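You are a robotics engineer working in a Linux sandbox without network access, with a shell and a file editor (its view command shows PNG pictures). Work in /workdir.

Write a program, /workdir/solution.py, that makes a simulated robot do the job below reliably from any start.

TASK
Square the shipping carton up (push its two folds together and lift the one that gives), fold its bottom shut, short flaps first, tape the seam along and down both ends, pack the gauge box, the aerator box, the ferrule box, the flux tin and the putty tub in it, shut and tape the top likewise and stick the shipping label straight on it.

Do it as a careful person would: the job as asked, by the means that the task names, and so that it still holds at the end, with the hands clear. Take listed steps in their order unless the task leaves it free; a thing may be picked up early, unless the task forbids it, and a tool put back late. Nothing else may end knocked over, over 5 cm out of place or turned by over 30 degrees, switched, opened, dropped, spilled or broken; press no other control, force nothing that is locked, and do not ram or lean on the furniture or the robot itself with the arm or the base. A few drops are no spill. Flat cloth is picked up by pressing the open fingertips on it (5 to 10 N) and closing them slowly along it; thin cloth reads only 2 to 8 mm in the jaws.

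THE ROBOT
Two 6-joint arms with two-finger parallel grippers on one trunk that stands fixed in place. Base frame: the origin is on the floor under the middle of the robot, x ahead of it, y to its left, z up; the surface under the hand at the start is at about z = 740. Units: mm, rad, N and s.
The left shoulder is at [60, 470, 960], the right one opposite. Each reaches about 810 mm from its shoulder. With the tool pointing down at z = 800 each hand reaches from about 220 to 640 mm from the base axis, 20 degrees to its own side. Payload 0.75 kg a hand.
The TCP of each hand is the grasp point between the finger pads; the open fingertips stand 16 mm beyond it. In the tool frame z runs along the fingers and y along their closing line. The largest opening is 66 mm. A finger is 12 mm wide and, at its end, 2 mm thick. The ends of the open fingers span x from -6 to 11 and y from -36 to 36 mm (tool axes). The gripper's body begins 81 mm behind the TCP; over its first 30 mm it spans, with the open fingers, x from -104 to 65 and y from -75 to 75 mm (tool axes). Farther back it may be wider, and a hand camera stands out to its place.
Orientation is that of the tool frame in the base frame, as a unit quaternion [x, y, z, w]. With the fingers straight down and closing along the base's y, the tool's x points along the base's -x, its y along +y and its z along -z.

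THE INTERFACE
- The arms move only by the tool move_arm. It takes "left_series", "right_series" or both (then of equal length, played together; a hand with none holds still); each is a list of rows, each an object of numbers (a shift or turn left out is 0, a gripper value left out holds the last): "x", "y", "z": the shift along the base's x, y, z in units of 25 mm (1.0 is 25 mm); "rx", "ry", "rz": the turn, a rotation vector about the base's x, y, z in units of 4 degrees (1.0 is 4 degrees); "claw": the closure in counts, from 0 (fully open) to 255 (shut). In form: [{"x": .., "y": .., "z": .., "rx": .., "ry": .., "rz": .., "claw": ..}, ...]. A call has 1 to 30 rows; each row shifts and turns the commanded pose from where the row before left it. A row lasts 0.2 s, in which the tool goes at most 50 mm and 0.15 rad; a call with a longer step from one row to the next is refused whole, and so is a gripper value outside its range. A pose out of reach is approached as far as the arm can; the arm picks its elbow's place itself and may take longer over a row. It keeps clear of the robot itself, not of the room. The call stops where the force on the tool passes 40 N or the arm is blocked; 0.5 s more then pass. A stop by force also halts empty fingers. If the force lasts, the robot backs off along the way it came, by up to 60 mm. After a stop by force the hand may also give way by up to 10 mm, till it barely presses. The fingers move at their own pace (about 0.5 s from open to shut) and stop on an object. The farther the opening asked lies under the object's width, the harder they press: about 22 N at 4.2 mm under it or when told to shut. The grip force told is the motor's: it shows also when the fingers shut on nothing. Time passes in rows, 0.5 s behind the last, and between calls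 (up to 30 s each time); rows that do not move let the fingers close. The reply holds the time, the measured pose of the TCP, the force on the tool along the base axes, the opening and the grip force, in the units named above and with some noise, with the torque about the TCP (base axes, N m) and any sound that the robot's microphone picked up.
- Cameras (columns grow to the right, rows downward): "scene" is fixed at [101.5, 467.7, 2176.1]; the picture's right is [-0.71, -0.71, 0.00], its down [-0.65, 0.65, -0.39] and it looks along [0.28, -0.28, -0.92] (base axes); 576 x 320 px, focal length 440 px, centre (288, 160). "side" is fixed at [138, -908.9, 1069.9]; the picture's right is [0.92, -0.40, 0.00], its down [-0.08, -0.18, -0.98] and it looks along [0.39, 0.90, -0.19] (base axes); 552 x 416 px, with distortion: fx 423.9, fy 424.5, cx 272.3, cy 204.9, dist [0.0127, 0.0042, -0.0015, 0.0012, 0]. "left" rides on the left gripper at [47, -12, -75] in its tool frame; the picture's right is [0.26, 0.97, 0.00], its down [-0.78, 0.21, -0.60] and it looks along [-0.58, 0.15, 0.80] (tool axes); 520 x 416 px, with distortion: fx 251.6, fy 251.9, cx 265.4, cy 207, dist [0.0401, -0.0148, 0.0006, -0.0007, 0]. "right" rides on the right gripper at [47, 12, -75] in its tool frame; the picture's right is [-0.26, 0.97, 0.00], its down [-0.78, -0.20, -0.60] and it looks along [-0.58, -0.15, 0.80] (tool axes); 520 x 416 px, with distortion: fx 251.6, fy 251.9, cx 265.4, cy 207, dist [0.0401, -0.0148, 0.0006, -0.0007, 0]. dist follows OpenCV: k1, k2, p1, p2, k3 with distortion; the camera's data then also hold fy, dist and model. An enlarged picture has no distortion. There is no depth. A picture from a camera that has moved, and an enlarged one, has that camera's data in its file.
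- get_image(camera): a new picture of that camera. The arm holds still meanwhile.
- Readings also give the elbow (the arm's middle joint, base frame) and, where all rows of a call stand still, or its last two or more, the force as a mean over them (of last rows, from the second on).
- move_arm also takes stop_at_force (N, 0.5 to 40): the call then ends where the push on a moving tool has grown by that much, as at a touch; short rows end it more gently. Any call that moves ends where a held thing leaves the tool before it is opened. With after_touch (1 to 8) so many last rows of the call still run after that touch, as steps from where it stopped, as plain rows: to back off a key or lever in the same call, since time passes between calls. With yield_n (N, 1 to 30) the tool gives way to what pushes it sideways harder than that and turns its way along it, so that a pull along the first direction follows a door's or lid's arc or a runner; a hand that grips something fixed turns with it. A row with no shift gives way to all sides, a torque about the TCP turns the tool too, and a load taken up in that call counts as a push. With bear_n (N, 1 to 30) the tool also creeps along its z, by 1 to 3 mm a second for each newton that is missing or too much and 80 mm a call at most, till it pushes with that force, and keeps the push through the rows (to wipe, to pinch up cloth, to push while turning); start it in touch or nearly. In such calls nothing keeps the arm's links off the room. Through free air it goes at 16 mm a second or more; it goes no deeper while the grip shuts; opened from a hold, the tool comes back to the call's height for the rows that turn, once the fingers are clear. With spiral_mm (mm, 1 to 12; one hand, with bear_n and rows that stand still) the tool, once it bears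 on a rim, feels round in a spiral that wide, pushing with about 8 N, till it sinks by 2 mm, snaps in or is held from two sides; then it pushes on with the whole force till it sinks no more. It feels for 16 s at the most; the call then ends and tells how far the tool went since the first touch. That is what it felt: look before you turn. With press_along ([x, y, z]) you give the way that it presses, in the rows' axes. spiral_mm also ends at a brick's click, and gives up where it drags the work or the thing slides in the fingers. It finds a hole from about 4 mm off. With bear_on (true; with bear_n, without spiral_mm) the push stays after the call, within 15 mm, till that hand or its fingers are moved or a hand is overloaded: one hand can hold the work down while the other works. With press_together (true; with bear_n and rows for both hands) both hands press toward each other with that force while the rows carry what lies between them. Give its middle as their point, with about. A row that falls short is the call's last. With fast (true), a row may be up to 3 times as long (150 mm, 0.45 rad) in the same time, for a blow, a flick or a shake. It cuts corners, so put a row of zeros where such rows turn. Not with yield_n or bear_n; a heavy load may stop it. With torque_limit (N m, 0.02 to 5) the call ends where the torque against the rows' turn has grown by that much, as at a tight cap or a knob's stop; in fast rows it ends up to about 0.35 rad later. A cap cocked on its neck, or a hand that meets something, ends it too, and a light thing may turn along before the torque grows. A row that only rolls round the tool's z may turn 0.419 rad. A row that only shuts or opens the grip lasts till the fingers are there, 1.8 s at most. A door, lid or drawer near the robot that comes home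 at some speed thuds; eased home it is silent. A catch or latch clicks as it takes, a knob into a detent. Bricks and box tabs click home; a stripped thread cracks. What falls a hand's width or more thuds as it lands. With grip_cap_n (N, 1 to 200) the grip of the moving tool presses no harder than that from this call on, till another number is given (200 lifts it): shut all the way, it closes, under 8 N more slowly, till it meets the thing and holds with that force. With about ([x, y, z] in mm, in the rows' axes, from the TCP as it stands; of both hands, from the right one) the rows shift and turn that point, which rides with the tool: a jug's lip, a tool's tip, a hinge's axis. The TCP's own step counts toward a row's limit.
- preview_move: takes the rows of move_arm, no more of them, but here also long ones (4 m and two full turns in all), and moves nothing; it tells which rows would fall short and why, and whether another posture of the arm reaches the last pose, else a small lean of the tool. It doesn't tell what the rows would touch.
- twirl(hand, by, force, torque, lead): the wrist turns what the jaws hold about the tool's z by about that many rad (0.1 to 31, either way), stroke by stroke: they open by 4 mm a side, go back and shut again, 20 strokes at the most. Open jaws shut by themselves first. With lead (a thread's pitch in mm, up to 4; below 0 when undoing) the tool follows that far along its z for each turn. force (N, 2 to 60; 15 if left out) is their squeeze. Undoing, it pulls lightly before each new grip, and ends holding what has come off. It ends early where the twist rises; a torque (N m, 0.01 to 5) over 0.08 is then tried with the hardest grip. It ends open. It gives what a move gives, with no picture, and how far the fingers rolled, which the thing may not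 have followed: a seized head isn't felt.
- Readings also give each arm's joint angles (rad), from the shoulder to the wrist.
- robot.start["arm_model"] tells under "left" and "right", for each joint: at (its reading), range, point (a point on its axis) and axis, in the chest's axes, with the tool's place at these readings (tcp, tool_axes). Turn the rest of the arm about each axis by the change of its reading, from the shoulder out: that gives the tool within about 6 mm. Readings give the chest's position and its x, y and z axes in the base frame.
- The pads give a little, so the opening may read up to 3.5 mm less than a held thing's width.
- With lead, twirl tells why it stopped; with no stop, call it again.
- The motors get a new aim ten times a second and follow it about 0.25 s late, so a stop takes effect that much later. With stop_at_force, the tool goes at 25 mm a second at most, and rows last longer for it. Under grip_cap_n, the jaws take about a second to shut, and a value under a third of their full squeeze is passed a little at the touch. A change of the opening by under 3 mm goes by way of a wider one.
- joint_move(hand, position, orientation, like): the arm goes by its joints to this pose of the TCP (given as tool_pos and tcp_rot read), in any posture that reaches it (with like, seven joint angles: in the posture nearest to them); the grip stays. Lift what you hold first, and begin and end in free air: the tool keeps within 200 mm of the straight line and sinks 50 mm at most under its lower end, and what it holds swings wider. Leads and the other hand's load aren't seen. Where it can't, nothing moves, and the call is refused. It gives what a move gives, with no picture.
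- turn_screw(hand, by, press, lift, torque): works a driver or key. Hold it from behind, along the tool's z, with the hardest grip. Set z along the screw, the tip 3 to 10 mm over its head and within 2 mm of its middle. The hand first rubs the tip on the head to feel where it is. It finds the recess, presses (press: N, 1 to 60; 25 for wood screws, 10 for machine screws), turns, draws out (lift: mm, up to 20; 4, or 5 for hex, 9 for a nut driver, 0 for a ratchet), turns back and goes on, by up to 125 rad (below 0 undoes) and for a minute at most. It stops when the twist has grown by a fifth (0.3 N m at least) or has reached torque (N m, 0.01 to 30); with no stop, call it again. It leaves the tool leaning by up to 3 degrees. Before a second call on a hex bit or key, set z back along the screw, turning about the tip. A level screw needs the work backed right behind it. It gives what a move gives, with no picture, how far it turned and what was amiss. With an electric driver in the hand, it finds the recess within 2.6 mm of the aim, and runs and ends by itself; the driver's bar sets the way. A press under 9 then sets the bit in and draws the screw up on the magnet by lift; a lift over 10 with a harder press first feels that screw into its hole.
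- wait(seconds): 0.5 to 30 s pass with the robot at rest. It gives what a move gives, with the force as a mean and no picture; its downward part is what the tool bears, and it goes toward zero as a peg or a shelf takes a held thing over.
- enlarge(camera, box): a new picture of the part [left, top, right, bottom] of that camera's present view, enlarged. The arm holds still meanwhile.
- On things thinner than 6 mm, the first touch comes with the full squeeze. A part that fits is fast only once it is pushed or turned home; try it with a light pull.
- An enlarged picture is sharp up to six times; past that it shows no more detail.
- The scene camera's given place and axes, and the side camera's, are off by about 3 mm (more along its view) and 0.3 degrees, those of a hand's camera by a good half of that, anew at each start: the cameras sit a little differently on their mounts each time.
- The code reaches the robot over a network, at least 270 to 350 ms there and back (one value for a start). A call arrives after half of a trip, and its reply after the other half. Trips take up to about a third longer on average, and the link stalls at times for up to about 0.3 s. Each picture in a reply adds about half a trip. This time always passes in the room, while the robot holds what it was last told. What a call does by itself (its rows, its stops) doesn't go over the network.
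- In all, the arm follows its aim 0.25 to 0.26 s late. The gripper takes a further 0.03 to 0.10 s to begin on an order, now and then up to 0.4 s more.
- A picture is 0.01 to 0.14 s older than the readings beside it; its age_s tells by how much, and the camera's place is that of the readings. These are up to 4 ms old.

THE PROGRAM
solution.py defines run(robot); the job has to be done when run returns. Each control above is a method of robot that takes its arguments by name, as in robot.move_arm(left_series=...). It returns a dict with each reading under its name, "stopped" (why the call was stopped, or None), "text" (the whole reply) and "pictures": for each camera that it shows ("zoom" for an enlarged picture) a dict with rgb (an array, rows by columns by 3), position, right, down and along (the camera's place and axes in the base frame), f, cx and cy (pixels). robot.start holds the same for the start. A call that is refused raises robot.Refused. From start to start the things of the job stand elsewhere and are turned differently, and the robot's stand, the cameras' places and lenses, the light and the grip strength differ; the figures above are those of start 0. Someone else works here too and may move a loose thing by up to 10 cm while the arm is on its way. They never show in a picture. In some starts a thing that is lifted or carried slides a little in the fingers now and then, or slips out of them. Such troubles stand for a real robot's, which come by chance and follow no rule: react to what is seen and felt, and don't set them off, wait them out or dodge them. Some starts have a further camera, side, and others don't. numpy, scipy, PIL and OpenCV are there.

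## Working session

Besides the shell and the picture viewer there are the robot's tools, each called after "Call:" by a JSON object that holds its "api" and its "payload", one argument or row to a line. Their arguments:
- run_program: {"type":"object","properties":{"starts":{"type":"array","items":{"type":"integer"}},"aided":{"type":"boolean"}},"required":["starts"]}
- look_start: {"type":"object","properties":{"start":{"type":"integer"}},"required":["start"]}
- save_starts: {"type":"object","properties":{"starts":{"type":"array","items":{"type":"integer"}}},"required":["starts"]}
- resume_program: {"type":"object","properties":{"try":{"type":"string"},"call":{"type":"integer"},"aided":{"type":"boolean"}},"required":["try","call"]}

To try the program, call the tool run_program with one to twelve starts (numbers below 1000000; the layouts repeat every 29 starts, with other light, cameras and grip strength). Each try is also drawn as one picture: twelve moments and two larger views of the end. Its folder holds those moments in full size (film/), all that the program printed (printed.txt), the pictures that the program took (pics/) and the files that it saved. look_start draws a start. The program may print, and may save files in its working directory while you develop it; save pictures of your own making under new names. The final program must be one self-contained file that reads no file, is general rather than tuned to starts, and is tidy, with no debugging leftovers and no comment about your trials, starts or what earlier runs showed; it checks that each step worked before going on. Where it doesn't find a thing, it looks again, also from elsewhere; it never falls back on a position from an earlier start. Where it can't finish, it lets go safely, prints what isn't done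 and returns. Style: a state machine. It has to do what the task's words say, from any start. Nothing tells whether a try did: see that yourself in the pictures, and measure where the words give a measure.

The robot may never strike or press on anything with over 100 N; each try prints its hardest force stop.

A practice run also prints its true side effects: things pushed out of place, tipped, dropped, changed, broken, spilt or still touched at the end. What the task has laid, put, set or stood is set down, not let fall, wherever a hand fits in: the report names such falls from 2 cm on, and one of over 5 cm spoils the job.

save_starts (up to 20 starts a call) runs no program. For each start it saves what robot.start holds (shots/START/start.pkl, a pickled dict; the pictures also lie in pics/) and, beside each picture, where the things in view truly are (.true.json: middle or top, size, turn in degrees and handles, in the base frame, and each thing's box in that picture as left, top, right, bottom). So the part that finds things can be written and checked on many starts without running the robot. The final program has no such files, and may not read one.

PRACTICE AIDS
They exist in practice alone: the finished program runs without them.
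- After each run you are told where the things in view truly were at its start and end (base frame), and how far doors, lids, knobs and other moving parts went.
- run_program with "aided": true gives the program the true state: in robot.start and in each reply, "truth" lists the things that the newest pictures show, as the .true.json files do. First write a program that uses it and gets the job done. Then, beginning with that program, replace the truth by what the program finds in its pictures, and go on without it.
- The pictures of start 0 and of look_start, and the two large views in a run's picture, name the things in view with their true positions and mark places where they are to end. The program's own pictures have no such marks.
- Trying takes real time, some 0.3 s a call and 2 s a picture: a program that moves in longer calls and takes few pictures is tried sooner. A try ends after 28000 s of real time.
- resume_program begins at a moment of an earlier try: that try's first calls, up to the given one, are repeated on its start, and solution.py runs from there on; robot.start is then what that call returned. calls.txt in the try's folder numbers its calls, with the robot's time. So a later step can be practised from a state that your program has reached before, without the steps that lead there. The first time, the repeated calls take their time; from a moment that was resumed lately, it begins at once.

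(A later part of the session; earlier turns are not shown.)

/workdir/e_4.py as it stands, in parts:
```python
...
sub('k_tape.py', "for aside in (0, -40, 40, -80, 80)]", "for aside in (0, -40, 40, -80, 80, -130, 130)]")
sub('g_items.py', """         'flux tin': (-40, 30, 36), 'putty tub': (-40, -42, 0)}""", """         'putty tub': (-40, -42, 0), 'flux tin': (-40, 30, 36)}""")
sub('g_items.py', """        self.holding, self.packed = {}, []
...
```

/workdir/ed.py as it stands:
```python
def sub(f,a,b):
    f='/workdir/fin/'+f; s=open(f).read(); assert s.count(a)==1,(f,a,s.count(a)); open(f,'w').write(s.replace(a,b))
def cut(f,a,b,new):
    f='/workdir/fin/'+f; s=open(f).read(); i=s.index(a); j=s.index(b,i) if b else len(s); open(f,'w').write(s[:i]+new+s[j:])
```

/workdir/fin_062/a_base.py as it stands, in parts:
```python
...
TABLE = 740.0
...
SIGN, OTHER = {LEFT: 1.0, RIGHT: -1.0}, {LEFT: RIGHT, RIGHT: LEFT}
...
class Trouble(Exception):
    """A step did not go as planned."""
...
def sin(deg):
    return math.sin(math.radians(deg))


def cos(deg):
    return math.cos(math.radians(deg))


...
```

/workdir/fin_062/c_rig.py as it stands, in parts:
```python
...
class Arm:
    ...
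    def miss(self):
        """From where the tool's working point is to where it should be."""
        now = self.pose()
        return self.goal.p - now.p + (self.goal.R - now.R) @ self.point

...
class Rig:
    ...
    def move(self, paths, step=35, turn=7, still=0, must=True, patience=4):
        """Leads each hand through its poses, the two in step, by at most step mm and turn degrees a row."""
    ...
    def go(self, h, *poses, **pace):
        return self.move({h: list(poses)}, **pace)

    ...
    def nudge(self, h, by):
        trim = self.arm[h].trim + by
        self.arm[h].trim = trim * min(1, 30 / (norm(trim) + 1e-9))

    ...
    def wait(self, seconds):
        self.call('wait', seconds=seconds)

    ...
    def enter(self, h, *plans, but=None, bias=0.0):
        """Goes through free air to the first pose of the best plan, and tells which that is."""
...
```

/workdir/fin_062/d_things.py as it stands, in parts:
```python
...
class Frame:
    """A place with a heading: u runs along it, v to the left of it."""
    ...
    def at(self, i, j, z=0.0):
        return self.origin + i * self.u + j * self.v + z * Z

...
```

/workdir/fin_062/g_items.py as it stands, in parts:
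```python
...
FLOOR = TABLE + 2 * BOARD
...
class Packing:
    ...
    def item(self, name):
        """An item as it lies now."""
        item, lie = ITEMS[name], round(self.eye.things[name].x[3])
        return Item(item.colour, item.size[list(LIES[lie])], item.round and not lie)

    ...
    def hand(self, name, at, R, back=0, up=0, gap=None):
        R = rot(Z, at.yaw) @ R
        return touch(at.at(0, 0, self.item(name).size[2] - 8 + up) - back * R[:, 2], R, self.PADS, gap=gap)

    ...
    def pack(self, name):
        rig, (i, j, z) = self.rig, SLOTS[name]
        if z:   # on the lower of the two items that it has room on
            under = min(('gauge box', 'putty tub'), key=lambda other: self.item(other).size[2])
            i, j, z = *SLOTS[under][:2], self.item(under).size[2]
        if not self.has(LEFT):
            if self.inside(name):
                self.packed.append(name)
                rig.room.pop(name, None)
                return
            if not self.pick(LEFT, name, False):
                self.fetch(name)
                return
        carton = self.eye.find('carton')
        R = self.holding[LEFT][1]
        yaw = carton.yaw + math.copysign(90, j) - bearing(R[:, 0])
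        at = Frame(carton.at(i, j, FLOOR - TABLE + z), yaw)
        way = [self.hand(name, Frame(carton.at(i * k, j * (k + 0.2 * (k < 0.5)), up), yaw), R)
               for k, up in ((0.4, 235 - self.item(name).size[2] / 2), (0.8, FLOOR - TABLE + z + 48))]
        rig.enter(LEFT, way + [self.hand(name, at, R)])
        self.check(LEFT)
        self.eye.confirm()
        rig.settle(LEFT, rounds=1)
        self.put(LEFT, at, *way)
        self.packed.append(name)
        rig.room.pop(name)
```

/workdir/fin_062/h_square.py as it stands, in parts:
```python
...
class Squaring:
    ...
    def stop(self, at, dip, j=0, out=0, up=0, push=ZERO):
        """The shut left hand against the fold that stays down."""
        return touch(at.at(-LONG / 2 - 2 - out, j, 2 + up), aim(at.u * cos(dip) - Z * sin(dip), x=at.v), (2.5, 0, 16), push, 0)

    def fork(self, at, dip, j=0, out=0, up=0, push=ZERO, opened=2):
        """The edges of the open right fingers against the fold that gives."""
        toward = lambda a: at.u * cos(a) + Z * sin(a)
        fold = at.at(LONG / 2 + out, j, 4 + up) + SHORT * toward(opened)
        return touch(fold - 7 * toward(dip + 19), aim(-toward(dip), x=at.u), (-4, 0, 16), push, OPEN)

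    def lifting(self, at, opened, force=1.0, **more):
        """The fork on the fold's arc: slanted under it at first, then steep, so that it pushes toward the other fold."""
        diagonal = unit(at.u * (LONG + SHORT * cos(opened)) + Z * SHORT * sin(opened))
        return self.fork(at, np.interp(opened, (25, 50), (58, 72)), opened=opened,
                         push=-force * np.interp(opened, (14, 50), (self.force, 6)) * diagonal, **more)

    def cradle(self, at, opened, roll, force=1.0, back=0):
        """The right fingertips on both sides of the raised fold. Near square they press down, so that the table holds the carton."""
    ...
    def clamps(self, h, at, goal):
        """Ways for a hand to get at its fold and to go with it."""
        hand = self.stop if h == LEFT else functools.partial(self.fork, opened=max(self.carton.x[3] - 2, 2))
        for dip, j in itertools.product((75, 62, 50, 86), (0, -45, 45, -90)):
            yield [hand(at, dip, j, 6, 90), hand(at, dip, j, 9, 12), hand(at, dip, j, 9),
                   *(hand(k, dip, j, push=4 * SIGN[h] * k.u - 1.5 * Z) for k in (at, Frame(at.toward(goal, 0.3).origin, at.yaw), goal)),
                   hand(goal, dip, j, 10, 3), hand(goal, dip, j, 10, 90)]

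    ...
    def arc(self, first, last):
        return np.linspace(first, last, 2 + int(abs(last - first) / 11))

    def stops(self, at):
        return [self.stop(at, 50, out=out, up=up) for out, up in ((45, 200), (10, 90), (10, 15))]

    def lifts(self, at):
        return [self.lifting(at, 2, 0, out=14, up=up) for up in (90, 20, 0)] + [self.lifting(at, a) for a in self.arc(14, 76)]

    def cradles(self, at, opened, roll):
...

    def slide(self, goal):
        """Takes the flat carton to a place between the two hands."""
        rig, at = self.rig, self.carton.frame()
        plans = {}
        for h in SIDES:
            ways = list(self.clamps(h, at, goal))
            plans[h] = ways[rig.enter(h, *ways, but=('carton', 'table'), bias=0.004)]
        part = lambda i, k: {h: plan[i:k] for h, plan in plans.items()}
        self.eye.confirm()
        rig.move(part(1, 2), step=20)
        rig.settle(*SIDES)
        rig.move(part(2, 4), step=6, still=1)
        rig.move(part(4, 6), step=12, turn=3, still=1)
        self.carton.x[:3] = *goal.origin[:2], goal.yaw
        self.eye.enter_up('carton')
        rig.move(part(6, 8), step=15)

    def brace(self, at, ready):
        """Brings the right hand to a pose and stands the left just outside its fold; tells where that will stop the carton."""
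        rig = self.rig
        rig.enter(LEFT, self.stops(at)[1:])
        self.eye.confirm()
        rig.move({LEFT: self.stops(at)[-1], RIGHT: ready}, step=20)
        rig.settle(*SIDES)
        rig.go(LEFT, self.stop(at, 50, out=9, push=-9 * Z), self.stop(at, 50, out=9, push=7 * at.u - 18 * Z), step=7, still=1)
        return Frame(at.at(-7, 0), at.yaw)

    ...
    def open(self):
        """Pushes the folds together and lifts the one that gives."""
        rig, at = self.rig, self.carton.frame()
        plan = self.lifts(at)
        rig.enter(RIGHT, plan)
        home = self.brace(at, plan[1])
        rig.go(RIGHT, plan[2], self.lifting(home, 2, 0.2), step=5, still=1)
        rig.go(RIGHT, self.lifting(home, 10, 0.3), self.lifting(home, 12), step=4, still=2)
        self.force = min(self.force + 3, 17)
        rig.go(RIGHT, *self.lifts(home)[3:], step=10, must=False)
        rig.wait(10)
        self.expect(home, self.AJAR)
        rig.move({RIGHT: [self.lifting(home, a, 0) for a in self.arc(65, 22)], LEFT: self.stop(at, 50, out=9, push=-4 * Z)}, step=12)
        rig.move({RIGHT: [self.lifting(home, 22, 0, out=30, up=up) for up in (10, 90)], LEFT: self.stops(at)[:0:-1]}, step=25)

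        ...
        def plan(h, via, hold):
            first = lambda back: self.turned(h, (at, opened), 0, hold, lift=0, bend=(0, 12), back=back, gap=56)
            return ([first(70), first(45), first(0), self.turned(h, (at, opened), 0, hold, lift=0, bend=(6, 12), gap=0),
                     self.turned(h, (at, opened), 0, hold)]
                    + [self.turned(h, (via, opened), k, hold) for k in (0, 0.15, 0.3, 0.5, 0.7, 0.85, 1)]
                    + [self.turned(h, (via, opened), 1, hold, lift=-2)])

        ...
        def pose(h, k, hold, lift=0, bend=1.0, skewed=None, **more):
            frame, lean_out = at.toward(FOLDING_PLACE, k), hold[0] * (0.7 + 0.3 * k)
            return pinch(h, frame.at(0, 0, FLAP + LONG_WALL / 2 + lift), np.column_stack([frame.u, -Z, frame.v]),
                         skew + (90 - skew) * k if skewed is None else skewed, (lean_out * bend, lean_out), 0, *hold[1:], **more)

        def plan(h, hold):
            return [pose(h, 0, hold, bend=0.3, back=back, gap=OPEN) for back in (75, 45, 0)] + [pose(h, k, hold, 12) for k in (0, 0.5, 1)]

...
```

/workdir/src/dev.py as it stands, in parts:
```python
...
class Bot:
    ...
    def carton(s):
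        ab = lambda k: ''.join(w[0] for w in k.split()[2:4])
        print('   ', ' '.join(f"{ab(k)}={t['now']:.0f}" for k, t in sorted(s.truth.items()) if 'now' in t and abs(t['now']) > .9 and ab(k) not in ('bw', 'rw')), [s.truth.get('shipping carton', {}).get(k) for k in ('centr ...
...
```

```bash
cd /workdir; diff fin_061/h_square.py fin/h_square.py
```

```text
46c46
<         gap = min(28 / (sin(dip) + cos(dip) / math.tan(math.radians(max(opened, dip)))), 60)
---
>         gap = min(28 / (sin(dip) + cos(dip) / math.tan(math.radians(max(opened, dip)))) + np.interp(opened, (65, 86), (0, 12)), 60)
49c49
<         along, down = (np.interp(opened, (25, 60, 84, 100, 135), k) for k in ((11, 8, 6, 3, 0), (2, 4, 16, 11, 9)))
---
>         along, down = (np.interp(opened, (25, 60, 84, 100, 135), k) for k in ((11, 8, 6, 3, 0), (2, 4, 20, 16, 10)))
55c55
<         hand = self.stop if h == LEFT else self.fork
---
>         hand = self.stop if h == LEFT else functools.partial(self.fork, opened=max(self.carton.x[3] - 2, 2))
69c69
<         return [self.stop(at, 50, out=40, up=200), self.stop(at, 50, out=10, up=90), self.stop(at, 50, out=10, up=15)]
---
>         return [self.stop(at, 50, out=out, up=up) for out, up in ((45, 200), (10, 90), (10, 15))]
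77a78,86
>     def suits(self, at, spare=2):
>         """Whether there is room at a place to open the carton, and the hands can do all that it takes."""
>         mark = lambda h, plan: self.rig.rate(h, plan, ('carton', 'table'))[0]
>         rim = at.origin + np.array([[i, j, 8] for i in range(-125, 301, 25) for j in (-137, -68, 0, 68, 137)]) @ rot(Z, at.yaw).T
>         return (min(distance(rim, box).min() for box in self.rig.obstacles(('carton', 'table', 'trunk'))) > spare
>                 and mark(LEFT, [*self.stops(at), self.stop(at, 50, out=10)]) > spare / 200 - 0.03
>                 and mark(RIGHT, self.lifts(at)) > spare / 200 - 0.03
>                 and max(mark(RIGHT, self.cradles(at, self.AJAR, roll)) for roll in (1, -1)) > spare / 200 - 0.03)
> 
79,82c88,89
<         """The nearest to the best place for opening the carton that has room for it."""
<         rig, now = self.rig, self.carton.frame()
<         boxes = rig.obstacles(('carton', 'table', 'trunk'))
<         rim = np.array([[i, j, 8] for i in range(-125, 301, 25) for j in (-137, -68, 0, 68, 137)])
---
>         """The nearest to the best place for opening the carton and standing it up that has room for it."""
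>         now = self.carton.frame()
84,90c91,97
<         sites = [now] + [Frame(vec(x, y, TABLE), yaw) for x in range(495, 400, -15) for y in range(-70, 81, 30) for yaw in (-90, -97, -83)]
<         for at in sorted(sites, key=cost):
<             if min(distance(at.origin + rim @ rot(Z, at.yaw).T, box).min() for box in boxes) > (2 if at is now else 10):
<                 mark = lambda h, plan: rig.rate(h, plan, ('carton', 'table'))[0]
<                 if (mark(LEFT, [*self.stops(at), self.stop(at, 50, out=10)]) > 0 and mark(RIGHT, self.lifts(at)) > 0
<                         and max(mark(RIGHT, self.cradles(at, self.AJAR, roll)) for roll in (1, -1)) > 0):
<                     return at
---
>         sites = [Frame(vec(x, y, TABLE), yaw) for x in range(495, 400, -15) for y in range(-70, 111, 30)
>                  for yaw in (-90, -97, -83, -104, -76)]
>         for at in sorted([now] + sites, key=cost):
>             if self.suits(at, 4 if at is now else 10) and self.tipping(at, 92)[0] > 0:
>                 return at
>         if self.suits(now):
>             return now
111c118
<         """Brings the right hand to a pose, and stands the left on the table against its fold."""
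---
>         """Brings the right hand to a pose and stands the left just outside its fold; tells where that will stop the carton."""
117,118c124,125
<         rig.go(LEFT, self.stop(at, 50, out=10, push=-2 * Z), self.stop(at, 50, out=-1, push=2 * at.u - 2 * Z), step=6)
<         rig.go(LEFT, self.stop(at, 50, out=-1, push=8 * at.u - 18 * Z), step=10, still=1)
---
>         rig.go(LEFT, self.stop(at, 50, out=9, push=-9 * Z), self.stop(at, 50, out=9, push=7 * at.u - 18 * Z), step=7, still=1)
>         return Frame(at.at(-7, 0), at.yaw)
127c134
<         high, over, down, *arc = plan = self.lifts(at)
---
>         plan = self.lifts(at)
129,131c136,138
<         self.brace(at, over)
<         rig.go(RIGHT, down, self.lifting(at, 2, 0.2), step=5, still=1)
<         rig.go(RIGHT, self.lifting(at, 10, 0.3), self.lifting(at, 12), step=4, still=2)
---
>         home = self.brace(at, plan[1])
>         rig.go(RIGHT, plan[2], self.lifting(home, 2, 0.2), step=5, still=1)
>         rig.go(RIGHT, self.lifting(home, 10, 0.3), self.lifting(home, 12), step=4, still=2)
133c140
<         rig.go(RIGHT, *arc, step=10, must=False)
---
>         rig.go(RIGHT, *self.lifts(home)[3:], step=10, must=False)
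135,137c142,144
<         self.expect(at, self.AJAR)
<         rig.move({RIGHT: [self.lifting(at, a, 0) for a in self.arc(65, 22)], LEFT: self.stop(at, 50, push=-4 * Z)}, step=12)
<         rig.move({RIGHT: [self.lifting(at, 22, 0, out=30, up=up) for up in (10, 90)], LEFT: self.stops(at)[:0:-1]}, step=25)
---
>         self.expect(home, self.AJAR)
>         rig.move({RIGHT: [self.lifting(home, a, 0) for a in self.arc(65, 22)], LEFT: self.stop(at, 50, out=9, push=-4 * Z)}, step=12)
>         rig.move({RIGHT: [self.lifting(home, 22, 0, out=30, up=up) for up in (10, 90)], LEFT: self.stops(at)[:0:-1]}, step=25)
143,144c150,157
<         cradle = lambda a, *more: self.cradle(at, a, roll, *more)
<         braced = opened < 76
---
>         ready, home, braced = self.cradle(at, opened, roll, 0, 45), at, opened < 76
>         cradle = lambda a, *more: self.cradle(home, a, roll, *more)
> 
>         def let_back(first, last):
>             rig.nudge(RIGHT, max(0, -8 - rig.arm[RIGHT].miss()[2]) * Z)
>             rig.go(RIGHT, *(cradle(a, 0) for a in self.arc(first, last)), cradle(last - 5, 0, 45),
>                    shifted(cradle(last - 5, 0, 45), 40 * Z), step=15)
> 
146c159
<             self.brace(at, cradle(opened, 0, 45))
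---
>             home = self.brace(at, ready)
149c162
<             rig.go(RIGHT, cradle(opened, 0, 45), step=20)
---
>             rig.go(RIGHT, ready, step=20)
151c164
<         rig.go(RIGHT, cradle(opened, 0, -2), step=8, still=1)
---
>         rig.go(RIGHT, self.cradle(at, opened, roll, 0, -2), step=8, still=1)
153,156c166,175
<         rig.go(RIGHT, *map(cradle, self.arc(opened, max(opened, 83))), step=8, still=1)
<         if braced:
<             rig.go(LEFT, self.stop(at, 50, out=8, push=-2 * Z), *self.stops(at)[::-1], step=15)
<         rig.go(RIGHT, *map(cradle, self.arc(92, self.OVERBEND)), step=10, still=1)
---
>         self.expect(home, 87)
>         rig.go(RIGHT, *map(cradle, self.arc(opened, max(opened, 86))), step=8, still=1)
>         if rig.arm[RIGHT].miss() @ at.u < -22:
>             let_back(70, 28)
>             raise Trouble('the carton does not open')
>         away = [self.stop(at, 50, out=24, up=20), self.stop(at, 50, out=42, up=60), self.stops(at)[0]]
>         rig.move({RIGHT: [cradle(95), cradle(100)], **({LEFT: away} if braced else {})}, step=14)
>         if rig.arm[RIGHT].miss()[2] > 14:
>             raise Trouble('the carton has slipped from under the fingers')
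>         rig.go(RIGHT, *map(cradle, self.arc(108, self.OVERBEND)), step=10, still=1)
158,161c177
<         self.expect(at, 87)
<         rig.nudge(RIGHT, max(0, -8 - rig.arm[RIGHT].miss()[2]) * Z)
<         rig.go(RIGHT, *(cradle(a, 0) for a in self.arc(self.OVERBEND - 8, 85)), cradle(80, 0, 45),
<                shifted(cradle(80, 0, 45), 40 * Z), step=15)
---
>         let_back(self.OVERBEND - 8, 85)
171a188,207
>     def tipping(self, at, opened):
>         """The mark of the best way to stand the carton up, where it lies or after shifting it, and each hand's poses for that."""
>         def plan(h, via, hold):
>             first = lambda back: self.turned(h, (at, opened), 0, hold, lift=0, bend=(0, 12), back=back, gap=56)
>             return ([first(70), first(45), first(0), self.turned(h, (at, opened), 0, hold, lift=0, bend=(6, 12), gap=0),
>                      self.turned(h, (at, opened), 0, hold)]
>                     + [self.turned(h, (via, opened), k, hold) for k in (0, 0.15, 0.3, 0.5, 0.7, 0.85, 1)]
>                     + [self.turned(h, (via, opened), 1, hold, lift=-2)])
> 
>         best = -9, None
>         for via in (at, Frame(at.origin, -90), Frame(vec(455, -40, TABLE), -90)):
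>             found = {}
>             for h in SIDES:
>                 plans = [plan(h, via, hold) for hold in itertools.product((5, 15, 10, 0, 20, 25, 30, 40), (1, -1))]
>                 found[h] = max(((self.rig.rate(h, poses, ('carton',))[0], poses) for poses in plans), key=lambda entry: entry[0])
>             best = max(best, (min(found[h][0] for h in SIDES), {h: found[h][1] for h in SIDES}), key=lambda entry: entry[0])
>             if best[0] > 0.08:
>                 break
>         return best
> 
174,181c210,211
<         rig = self.rig
<         start, holds = (self.carton.frame(), self.carton.x[3]), {}
< 
<         def plan(h, hold):
<             first = lambda back: self.turned(h, start, 0, hold, lift=0, bend=(0, 12), back=back, gap=56)
<             return ([first(70), first(45), first(0), self.turned(h, start, 0, hold, lift=0, bend=(6, 12), gap=0)]
<                     + [self.turned(h, start, k, hold) for k in (0, 0.15, 0.3, 0.5, 0.7, 0.85, 1)])
< 
---
>         rig, plans = self.rig, self.tipping(self.carton.frame(), self.carton.x[3])[1]
>         part = lambda i, k: {h: plans[h][i:k] for h in SIDES}
183,185c213
<             options = list(itertools.product((5, 15, 10, 0, 20, 30, 40), (1, -1)))
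<             holds[h] = options[rig.enter(h, *(plan(h, hold) for hold in options), but=('carton',))]
<         part = lambda i, k: {h: plan(h, holds[h])[i:k] for h in SIDES}
---
>             rig.enter(h, plans[h], but=('carton',))
195c223
<         rig.see_through(part(4, None), step=15, turn=5)
---
>         rig.see_through(part(4, -1), step=15, turn=5)
198c226
<         self.release({h: self.turned(h, start, 1, holds[h], lift=-2) for h in SIDES})
---
>         self.release(part(-1, None))
```

```bash
cd /workdir; cat fin/k_tape.py; cat fin/e_sight.py
```

```text
# ---------------------------------------------------------------- taping

class Taping:
    """The right hand runs the gun up one end, along the seam and down the other; the left holds the carton."""

    DIP, GRIP = 48, 40   # the fingers' slant to the handle, and their place on it

    def __init__(self, rig, eye):
        self.rig, self.eye, self.arm = rig, eye, rig.arm[RIGHT]
        self.home = None      # where the gun lay
        self.in_hand = None   # its axes in the tool's

    def grasps(self, gun, along):
        """Ways down to the handle and up again; some are curved or a little askew, to spare the wrist."""
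        R = aim(gun.u * cos(self.DIP) - Z * sin(self.DIP), x=gun.u)
        grasps = [Pose(gun.at(along, 0, -2), rot(Z, askew) @ R, ZERO, OPEN) for askew in (0, 7, -7)]
        return [[shifted(grasp, 180 * Z + aside * gun.v), shifted(grasp, 75 * Z + 0.4 * aside * gun.v),
                 shifted(grasp, 45 * Z), grasp] for grasp in grasps for aside in (0, -40, 40, -80, 80)]

    def take(self):
        rig, thing = self.rig, self.eye.things['gun']
        for _ in range(4):
            gun = self.eye.find('gun')
            plans = self.grasps(Frame(level(gun.origin, GUN_LEVEL), gun.yaw), self.GRIP)
            i = rig.enter(RIGHT, *plans, but=('gun', 'table', 'trunk'), bias=0.01)
            rig.go(RIGHT, plans[i][1], step=20, still=2)
            if self.eye.glance('gun', RIGHT, 25) and thing.frame().apart(gun) < 25:
                break
        else:
            raise Trouble('the tape gun does not keep its place')
        seen = thing.frame(GUN_LEVEL)
        self.home = self.home or seen
        high, low, over, grasp = self.grasps(seen, self.GRIP)[i]
        rig.go(RIGHT, over, step=15)
        rig.settle(RIGHT)
        rig.go(RIGHT, grasp, step=10)
        rig.settle(RIGHT)
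        if not rig.clasp(RIGHT, 22):
            rig.grip({RIGHT: OPEN})
            rig.go(RIGHT, over, high)
            raise Trouble('the fingers missed the handle of the tape gun')
        rig.room.pop('gun', None)
        self.arm.weight, self.arm.held, self.in_hand = 2.5, (np.array([[100, 0, 100, 60]]),), np.eye(3)
        rig.go(RIGHT, *[pose._replace(gap=None) for pose in (over, low, high)], step=15, still=3)
        self.measure()

    def has_gun(self):
        if self.in_hand is not None and not 15 < self.arm.width < 42:
            self.in_hand = None
            self.arm.let_go()
        return self.in_hand is not None

    def measure(self):
        """Finds how the gun sits in the fingers."""
        if not self.has_gun():
            raise Trouble('the tape gun has left the fingers')
        axes = aim(X * cos(self.DIP) - Z * sin(self.DIP), x=X).T
        self.arm.point, self.in_hand = self.eye.held_gun(axes, vec(self.GRIP, 0, -2))
        self.arm.held = (np.column_stack([self.arm.point + GUN_BALLS[:, :3] @ self.in_hand.T, GUN_BALLS[:, 3]]),)

    def put_back(self):
        rig = self.rig
        self.measure()
        along = float((-self.arm.point @ self.in_hand + ROLLER)[0])
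        plans = [[pose._replace(gap=None) for pose in plan] for plan in self.grasps(self.home, along)]
        self.arm.point = TIP
        high, low, over, grasp = plans[rig.enter(RIGHT, *plans, but=('table', 'trunk'), bias=0.01)]
        rig.go(RIGHT, low, over, step=15)
        rig.settle(RIGHT)
        self.arm.weight = 0.0
        rig.go(RIGHT, shifted(grasp, 1 * Z), step=6, still=1)
        rig.grip({RIGHT: OPEN})
        self.arm.let_go()
        self.in_hand, self.eye.things['gun'].x[:] = None, (*self.home.origin[:2], self.home.yaw)
        self.eye.enter_up('gun')
        rig.go(RIGHT, over, low, high, step=20)

    def roller(self, top, s, z, slant, along=0.0, down=0.0):
        """The pose with the roller s along the stroke and z over the carton's top, pushing as given."""
        nose = rot(top.v, slant) @ -Z
        R = np.column_stack([nose, np.cross(-top.v, nose), -top.v]) @ self.in_hand.T
        return touch(top.at(-s, 0, z), R, self.arm.point, -along * top.u - down * Z)

    def roll(self, top, steps):
        """Goes through the steps and makes up after each for what the roller is off along the free axes."""
        for free, *step in steps:
            self.rig.go(RIGHT, self.roller(top, *step), step=5, turn=3)
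            miss = rot(Z, -top.yaw) @ self.arm.miss()
            self.rig.nudge(RIGHT, 0.7 * rot(Z, top.yaw) @ (miss * [axis in free for axis in 'uvz']))

    def holds(self, top):
        """The left hand on both flaps at the seam's end, on its way from there, and on the far flap's edge."""
        seam = touch(top.at(-85, 0), lean(top.u, 45), (9, 0, 16), -14 * Z, OPEN)
        aside = touch(top.at(-15, 66), lean(heading(top.yaw - 55), 50) @ rot(Z, -90), TIP, -16 * Z, 0)
        return seam, [shifted(seam, 30 * Z), shifted(aside, 45 * Z - 30 * top.u), shifted(aside, 20 * Z)], aside

    def hold(self, top):
        rig = self.rig
        seam, between, aside = self.holds(top)
        rig.enter(LEFT, [shifted(seam, 100 * Z), seam, *between, aside])
        self.eye.confirm()
        rig.go(LEFT, shifted(seam, 70 * Z))
        rig.settle(LEFT)
        rig.go(LEFT, shifted(seam, 27 * Z)._replace(push=-4 * Z), seam, step=8, still=1)

    def stroke(self, top):
        rig = self.rig
        rig.enter(RIGHT, [self.roller(top, *k) for k in ((-165, 50, -25), (-165, -30, -15), (-150, -44, -3),
                                                         (-116, 12, -17), (146, 10, -50), (132, -42, -58))])
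        self.measure()
        rig.go(RIGHT, self.roller(top, -165, -30, -15), self.roller(top, -150, -44, -3), step=15)
        rig.settle(RIGHT, rounds=3)
        self.roll(top, [('vz', -130, -40, -3, 4), ('vz', -130, -28, -5, 4), ('vz', -130, -10, -9, 4),
                        ('vz', -129, 6, -14, 3), ('v', -121, 13, -16, 2, 1), ('v', -104, 12, -17, 2, 5),
                        ('uv', -80, 12, -18, 2, 7), ('uv', -50, 12, -20, 2, 7), ('uv', -25, 12, -22, 2, 7)])
        _, between, aside = self.holds(top)
        rig.go(LEFT, *between, step=15)
        rig.settle(LEFT)
        rig.go(LEFT, aside, step=8, still=1)
        self.roll(top, [('uv', 20, 12, -28, 2, 7), ('uv', 65, 12, -34, 2, 7), ('uv', 105, 12, -40, 2, 7),
                        ('uv', 130, 12, -45, 2, 7), ('v', 146, 3, -52, 1, 4), ('v', 132, -3, -58, -3, 3),
                        ('v', 132, -18, -58, -4, 3), ('v', 132, -32, -58, -4, 3)])
        self.roll(top, [('uvz', 175, -45, -50), ('uvz', 190, 0, -45)])
        rig.go(RIGHT, self.roller(top, 150, 70, -30), step=15)
        rig.go(RIGHT, shifted(self.roller(top, 60, 90, -30), -120 * top.v))
        rig.go(LEFT, shifted(aside, 40 * Z), shifted(aside, 120 * Z + 80 * top.v), step=20)

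    def covered(self, picture, start, way, across, length):
        """For every 2 mm along a line of the carton, whether its colour is not that of the card beside it."""
        points = start + np.arange(1, length, 2)[:, None, None] * way + vec(-52, -42, -8, 8, 42, 52)[:, None] * across
        pixels = picture.pixel(points)
        colour = np.stack([picture.sample(picture.saturation, pixels) / 0.1, picture.sample(picture.hue, pixels) / 3.7], -1)
        return np.linalg.norm(colour[:, 2:4] - np.median(colour[:, [0, 1, 4, 5]], (0, 1)), axis=-1).min(1) > 1

    def inspect(self, top):
        """The share of the seam that is taped, and how much of the first 40 mm down each end that a hand has a view of."""
        picture = self.eye.look(SCENE, self.eye.things['carton'].points(), 30)
        share, ends = self.covered(picture, top.at(6 - LONG / 2, 0), top.u, top.v, LONG - 12).mean(), []
        for h, end in ((LEFT, -1), (RIGHT, 1)):
            edge = top.at(end * (LONG / 2 + BOARD), 0, -BOARD)
            picture = self.eye.peer(h, edge - 30 * Z, end * top.u)
            if picture:
                ends.append(2 * self.covered(picture, edge, -Z, top.v, 40).sum())
            self.eye.rest(h)
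        return share, ends


# ---------------------------------------------------------------- finding shapes in pictures

# Hue and its leeway, and the saturations between which a pixel comes to count, all against the table's grey.
COLOURS = {'brown': (63, 24, 0.12, 0.38), 'orange': (64, 12, 0.56, 0.72), 'red': (32, 14, 0.25, 0.6),
           'yellow': (78, 11, 0.5, 0.8), 'green': (162, 35, 0.12, 0.32), 'blue': (-115, 30, 0.16, 0.4),
           'purple': (-28, 30, 0.12, 0.3)}
UNSEEN = 0.35   # what a hidden pixel counts for in a search

Edges = namedtuple('Edges', 'a b t normal pixel')   # at t between two corners, the outline crosses this pixel
Fit = namedtuple('Fit', 'x match seen')             # the share of the visible outline that is met, the visible share


def ramp(value, low, high):
    return np.clip((value - low) / (high - low), 0, 1)


def tint(rgb):
    logs = np.log(rgb.astype(np.float32) + 6)
    return np.stack([logs[..., 0] - logs[..., 1], (logs[..., 0] + logs[..., 1]) / 2 - logs[..., 2]], -1)


class Picture:
    """A pinhole picture; the columns of its camera's R are right, down and along."""

    def __init__(self, data):
        self.rgb = np.ascontiguousarray(data['rgb'])
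        left, _, right = np.linalg.svd(np.column_stack([data['right'], data['down'], data['along']]))
        self.camera = self.reported = Pose(np.array(data['position'], float), left @ right)
        self.f, self.centre = float(data['f']), vec(data['cx'], data['cy']) - 0.5
        self.size = np.array(self.rgb.shape[1::-1])

    def pixel(self, points, camera=None):
        camera = camera or self.camera
        q = (points - camera.p) @ camera.R
        return q[..., :2] / np.maximum(q[..., 2:], 10) * self.f + self.centre

    def shows(self, pixels):
        return ((pixels >= 0) & (pixels <= self.size - 1)).all(-1)

    def scale(self, points):
        """Pixels to the millimetre at these points."""
        return self.f / np.maximum((points - self.camera.p) @ self.camera.R[:, 2], 30)

    def sample(self, image, pixels, outside=0.0):
        return cv2.remap(image, pixels.astype(np.float32), None, cv2.INTER_LINEAR, borderValue=outside)

    def table(self, middle, reach):
        """The colours of the table, or of what hides it, round a point."""
        steps = np.linspace(-reach, reach, 40)
        pixels = self.pixel(np.stack(np.meshgrid(middle[0] + steps, middle[1] + steps, [TABLE]), -1)[:, :, 0])
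        return self.sample(self.rgb, pixels)[self.shows(pixels)]

    def grey(self, middle, reach):
        """The table's tint: the commonest among the lighter pixels that are not brown."""
        colours = self.table(middle, reach)
        tints = tint(colours[colours.min(1) > 45])
        grey = np.median(tints[tints[:, 1] < np.percentile(tints[:, 1], 40)], 0)
        for _ in range(5):
            off = np.linalg.norm(tints - grey, axis=1)
            grey = tints[off <= max(0.06, off.min())].mean(0)
        return grey

    def lightness(self, grey, middle, reach, usual):
        """The table's lightness round a point."""
        colours = self.table(middle, reach)
        plain = colours[(np.linalg.norm(tint(colours) - grey, axis=1) < 0.15) & (colours.min(1) > 35)]
        return float(np.percentile(plain.mean(1), 60)) if len(plain) > 40 else usual

    def develop(self, grey, lightness):
        """Works out hue, saturation and lightness against the table's."""
        smooth = cv2.GaussianBlur(self.rgb.astype(np.float32), (0, 0), 0.7)
        a, b = np.moveaxis(tint(smooth) - grey.astype(np.float32), -1, 0)
        self.hue, self.saturation, self.light = np.degrees(np.arctan2(b, a)), np.hypot(a, b), smooth.mean(2) / lightness
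        self.dark = ((self.light < 0.56) & (self.saturation < 0.3) | (self.light < 0.17)).astype(np.float32)
        return self

    def screen(self, balls):
        """Counts the dull pixels behind these balls as hidden."""
        behind = np.zeros_like(self.dark)
        for pixel, radius in zip(self.pixel(balls[:, :3]), balls[:, 3] * self.scale(balls[:, :3])):
            cv2.circle(behind, tuple(int(k) for k in np.clip(pixel, -1e4, 1e4)), int(radius), 1, cv2.FILLED)
        self.dark = np.maximum(self.dark, behind * ((self.light < 0.95) & (self.saturation < 0.15)))

    def share(self, *colours):
        """For each pixel, how far it is of one of the colours."""
        shares = []
        for colour in colours:
            if colour == 'white':
                shares.append(ramp(self.light, 1.2, 1.45) * ramp(self.saturation, 0.3, 0.2))
            else:
                hue, leeway, low, high = COLOURS[colour]
                shares.append(ramp(self.saturation, low, high) * ramp(self.light, 0.1, 0.2)
                              * ramp(np.abs(wrap(self.hue - hue)), 1.3 * leeway, 0.7 * leeway))
        return np.minimum(sum(shares), 1).astype(np.float32)

    def cover(self, parts):
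        return fill([self.pixel(part) for part in parts], self.size)


def fill(polygons, size):
    image = np.zeros(size[::-1], np.float32)
    for points in polygons:
        cv2.fillConvexPoly(image, cv2.convexHull(np.clip(points * 16, -1e6, 1e6).round().astype(np.int32)), 1, shift=4)
    return image


def search(picture, share, shape, x, reach, turns, cell):
    """The place and heading near x where the shape covers most of the colour and has least of it round about."""
    eye = picture.camera.p
    height = np.vstack(shape(x))[:, 2].mean()
    shadows = [[(eye[:2] - x[:2] + (part - eye)[:, :2] * (height - eye[2]) / (part[:, 2:] - eye[2])) / cell
                for part in shape(x + turn * np.eye(len(x))[2])] for turn in turns]
    n, m = int(np.abs(np.vstack(sum(shadows, []))).max()) + 7, (np.ones(2) * reach / cell).astype(int)
    spans = [x[i] + cell * np.arange(-n - m[i], n + m[i] + 1) for i in (0, 1)]
    pixels = picture.pixel(np.stack(np.meshgrid(*spans, [height]), -1)[:, :, 0])
    plan, sure = picture.sample(np.maximum(share, UNSEEN * picture.dark), pixels, UNSEEN), picture.sample(share, pixels)
    best = None
    for turn, shadow in zip(turns, shadows):
        inside = fill([part + n for part in shadow], (2 * n + 1, 2 * n + 1))
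        around = cv2.dilate(inside, np.ones((11, 11))) - inside
        marks = cv2.matchTemplate(plan, inside / inside.sum() - around / around.sum(), cv2.TM_CCORR)
        covered = cv2.matchTemplate(sure, inside / inside.sum(), cv2.TM_CCORR)
        marks = np.minimum(marks, 2 * covered)
        j, i = np.unravel_index(marks.argmax(), marks.shape)
        if best is None or marks[j, i] > best[0]:
            best = marks[j, i], x + np.r_[cell * (i - m[0]), cell * (j - m[1]), turn, np.zeros(len(x) - 3)]
    return best


def outline(picture, share, parts, reach):
    """Where the colour ends within reach of the parts' outline; how many points of it are in sight, and of how many."""
    points = np.vstack(parts)
    pixels, scale = picture.pixel(points), float(np.median(picture.scale(points)))
    found, first = [], 0
    for part in parts:
        hull = first + cv2.convexHull(pixels[first:first + len(part)].astype(np.float32), returnPoints=False)[:, 0]
        for a, b in zip(hull, np.roll(hull, -1)):
            n = math.ceil(norm(points[a] - points[b]) / 4 - 0.3)
            found += [(a, b, (i + 0.5) / n) for i in range(n)]
        first += len(part)
    a, b, t = np.array(found).T
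    a, b, t = a.astype(int), b.astype(int), t[:, None]
    middle, along = picture.pixel(points[a] * (1 - t) + points[b] * t), pixels[b] - pixels[a]
    normal = along[:, ::-1] * (1, -1) / (np.linalg.norm(along, axis=1, keepdims=True) + 1e-9)
    width, span = max(3, round(2 * scale)), max(2, round(reach * scale))
    rims = cv2.findContours(picture.cover(parts).astype(np.uint8), cv2.RETR_EXTERNAL, cv2.CHAIN_APPROX_SIMPLE)[0]
    cover = cv2.drawContours(np.zeros_like(share), rims, -1, 1, cv2.FILLED)
    free = picture.sample(cover, middle[:, None] + normal[:, None] * vec(2, 2 + width)[:, None]).max(1) < 0.2
    if not free.any():
        return Edges(a[free], b[free], t[free], normal[free], middle[free]), 0, 1
    free = np.flatnonzero(free)[np.unique((middle[free] / (3 * scale)).round(), return_index=True, axis=0)[1]]
    a, b, t, middle, normal = a[free], b[free], t[free], middle[free], normal[free]
    lines = middle[:, None] + normal[:, None] * (np.arange(-span - width, span + width) + 0.5)[:, None]
    sums, dark = (np.pad(np.cumsum(values, 1), ((0, 0), (1, 0))) / width for values in
                  (picture.sample(share, lines), np.maximum(picture.sample(picture.dark, lines), ~picture.shows(lines))))
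    inner, outer = sums[:, width:-width] - sums[:, :-2 * width], sums[:, 2 * width:] - sums[:, width:-width]
    hidden = dark[:, 2 * width:] - dark[:, width:-width] > 0.4
    steps = np.where(hidden, 0, inner - outer)
    rows, k = np.arange(len(a)), (steps - 0.25 * np.abs(np.linspace(-1, 1, 2 * span + 1))).argmax(1)
    good = steps[rows, k] > 0.5
    offset = k - span + (inner + outer - 1)[rows, k] * width * 0.5
    edges = Edges(*(value[good] for value in (a, b, t, normal, middle + normal * offset[:, None])))
    return edges, int((good | ~hidden[:, span - 2:span + 3].any(1)).sum()), len(a)


def misfit(picture, edges, parts, camera=None):
    """By how many millimetres the parts' outline is off the edges."""
    points = np.vstack(parts)
    points = points[edges.a] * (1 - edges.t) + points[edges.b] * edges.t
    return ((picture.pixel(points, camera) - edges.pixel) * edges.normal).sum(1) / picture.scale(points)


def solve(errors, x, expected, spread, tolerance, rounds=3):
    """Robust least squares, with each number believed to lie within its spread of the expected value."""
    for _ in range(rounds):
        error = errors(x)
        slopes = np.column_stack([errors(x + step) - error for step in np.diag(spread / 100)]) * 100
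        weighted = slopes.T * (0.3 / (1 + (error / tolerance) ** 2))
        x = x - spread * np.linalg.solve(weighted @ slopes + np.eye(len(x)), weighted @ error + (x - expected) / spread)
    return x


def fit(picture, share, shape, x, spread, reaches=(10, 6, 4, 3), expected=None):
    """Draws a shape onto the edges of its colour."""
    expected, spread = x if expected is None else expected, np.array(spread, float)
    for reach in reaches:
        edges, visible, whole = outline(picture, share, shape(x), reach)
        if len(edges.a) < 6:
            return Fit(x, 0.0, 0.0)
        x = solve(lambda k: misfit(picture, edges, shape(k)), x, expected, spread, reach / 3)
    leeway = 1.5 + 0.5 / float(picture.scale(shape(x)[0][0]))
    return Fit(x, float((np.abs(misfit(picture, edges, shape(x))) < leeway).sum()) / visible, visible / whole)
```

```bash
cd /workdir; cat ed.py; cat > /tmp/e1.py <<'EOF'
from ed import *
f='h_square.py'
sub(f,"""        gap = min(28 / (sin(dip) + cos(dip) / math.tan(math.radians(max(opened, dip)))) + np.interp(opened, (65, 86), (0, 12)), 60)
""","""        gap = np.interp(opened, (30, 45, 60, 75, 86, 100, 135), (20, 25, 33, 42, 50, 57, 60))
""")
sub(f,"""        return [self.lifting(at, 2, 0, out=14, up=up) for up in (90, 20, 0)] + [self.lifting(at, a) for a in self.arc(14, 76)]
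""","""        return ([self.fork(at, 74, out=10, up=up) for up in (90, 20, 0)] + [self.lifting(at, 2, 0.4)]
                + [self.lifting(at, a) for a in self.arc(14, 76)])
""")
sub(f,"""        rig.move(part(2, 4), step=6, still=1)
        rig.move(part(4, 6), step=12, turn=3, still=1)
""","""        self.land({h: plan[2] for h, plan in plans.items()})
        rig.move(part(3, 4), step=6, still=1)
        rig.move(part(4, 6), step=12, turn=3, still=1)
""")
sub(f,"""    def slide(self, goal):
""","""    def land(self, poses):
        \"\"\"Stands fingertips on the table, and takes the height that they meet it at for that of the poses.\"\"\"
        self.rig.move({h: pose._replace(push=-5 * Z) for h, pose in poses.items()}, step=7, still=1)
        for h in poses:
            self.rig.nudge(h, -np.clip(self.rig.arm[h].miss()[2], -8, 8) * Z)
        self.rig.move({h: pose._replace(push=1.5 * Z) for h, pose in poses.items()})

    def slide(self, goal):
""")
sub(f,"push=4 * SIGN[h] * k.u - 1.5 * Z)","push=4.5 * SIGN[h] * k.u - 0.5 * Z)")
sub(f,"""        rig.go(LEFT, self.stop(at, 50, out=9, push=-9 * Z), self.stop(at, 50, out=9, push=7 * at.u - 18 * Z), step=7, still=1)
        return Frame(at.at(-7, 0), at.yaw)
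""","""        for firm in (1, 0.7, 0.5):
            if rig.go(LEFT, *(self.stop(at, 50, out=9, push=firm * push) for push in (-8 * Z, 5 * at.u - 14 * Z)),
                      step=7, still=1, must=firm == 0.5):
                return Frame(at.at(-11, 0), at.yaw)

    def shove(self, home):
        \"\"\"Pushes the flat carton up against the left hand; tells where it then lies.\"\"\"
        for _ in range(3):
            self.rig.go(RIGHT, self.fork(home, 74, push=-5 * home.u - 0.5 * Z), step=5, still=2)
            beyond = self.rig.arm[RIGHT].miss() @ home.u
            home = Frame(home.at(-max(beyond, -3), 0), home.yaw)
            if beyond < 4:
                break
        return home
""")
sub(f,"        rig.enter(LEFT, self.stops(at)[1:])\n","        rig.enter(LEFT, [*self.stops(at)[1:], self.stops(at)[0]])\n")
cut(f,"""        rig.go(RIGHT, plan[2], self.lifting(home, 2, 0.2)""","""        rig.wait(10)""","""        self.land({RIGHT: plan[2]})
        home = self.shove(home)
        rig.go(RIGHT, self.lifting(home, 2, 0.4), self.lifting(home, 10, 0.55), self.lifting(home, 12), step=4, turn=4, still=2)
        self.force = min(self.force + 2, 17)
        if rig.arm[RIGHT].miss() @ at.u > 16:
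            raise Trouble('the fingers have slipped over the fold')
        rig.go(RIGHT, *self.lifts(home)[4:], step=10, must=False)
""")
sub(f,"""        rig.move({RIGHT: [cradle(95), cradle(100)], **({LEFT: away} if braced else {})}, step=14)
""","""        rig.move({RIGHT: [cradle(95), cradle(100)], **({LEFT: away} if braced else {})}, step=14, must=False)
""")
f='g_items.py'
sub(f,"""        way = [self.hand(name, Frame(carton.at(i * k, j * (k + 0.2 * (k < 0.5)), up), yaw), R)
               for k, up in ((0.4, 235 - self.item(name).size[2] / 2), (0.8, FLOOR - TABLE + z + 48))]
""","""        way = [self.hand(name, Frame(carton.at(*over), yaw), R) for over in
               ((min(0.4 * i, 0) - 5, max(0.6 * j, -5) + 5, 205), (0.8 * i, 0.8 * j, FLOOR - TABLE + z + 48))]
""")
EOF
python3 /tmp/e1.py; sed -n '/def open/,/def bend/p' fin/h_square.py; for s in 061_start30 061_start7 061_start9 062_start44 062_start45 062_start50; do ./lg.sh $s 60 260 | grep -A22 'MARK square' | grep -E 'push\[-?[0-9]+ 1[0-9] ' | head -1 | cut -c1-200; done
```

```text
def sub(f,a,b):
    f='/workdir/fin/'+f; s=open(f).read(); assert s.count(a)==1,(f,a,s.count(a)); open(f,'w').write(s.replace(a,b))
def cut(f,a,b,new):
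    f='/workdir/fin/'+f; s=open(f).read(); i=s.index(a); j=s.index(b,i) if b else len(s); open(f,'w').write(s[:i]+new+s[j:])
    def open(self):
        """Pushes the folds together and lifts the one that gives."""
        rig, at = self.rig, self.carton.frame()
        plan = self.lifts(at)
        rig.enter(RIGHT, plan)
        home = self.brace(at, plan[1])
        self.land({RIGHT: plan[2]})
        home = self.shove(home)
        rig.go(RIGHT, self.lifting(home, 2, 0.4), self.lifting(home, 10, 0.55), self.lifting(home, 12), step=4, turn=4, still=2)
        self.force = min(self.force + 2, 17)
        if rig.arm[RIGHT].miss() @ at.u > 16:
            raise Trouble('the fingers have slipped over the fold')
        rig.go(RIGHT, *self.lifts(home)[4:], step=10, must=False)
        rig.wait(10)
        self.expect(home, self.AJAR)
        rig.move({RIGHT: [self.lifting(home, a, 0) for a in self.arc(65, 22)], LEFT: self.stop(at, 50, out=9, push=-4 * Z)}, step=12)
        rig.move({RIGHT: [self.lifting(home, 22, 0, out=30, up=up) for up in (10, 90)], LEFT: self.stops(at)[:0:-1]}, step=25)

    def bend(self):
167 14 r t334.6 | r p[481 -330 775] miss[-6 3 -5] r1 trim[4 -1 6] F[5 -14 -4] push[0 11 -1] w66.2
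190 14 r t404.6 | r p[486 -250 767] miss[-2 4 3] r1 F[9 -13 -4] push[-0 11 -1] w66.2
249 14 r t497.9 | r p[486 -333 772] miss[-3 5 -2] r2 trim[2 -5 -4] F[1 -14 -4] push[0 11 -1] w63.3
136 14 r t290.9 | r p[480 -261 769] miss[-0 -1 1] r1 trim[-0 -1 -1] F[6 -11 -5] push[-0 11 -1] w65.9
181 14 r t372.2 | r p[408 -203 777] miss[9 -23 -7] r2 F[2 -1 -5] push[3 11 -1] w66.0
145 14 r t317.0 | r p[452 -233 774] miss[15 -30 -3] r3 trim[-2 -1 0] F[4 0 -5] push[0 11 -1] w66.0
```

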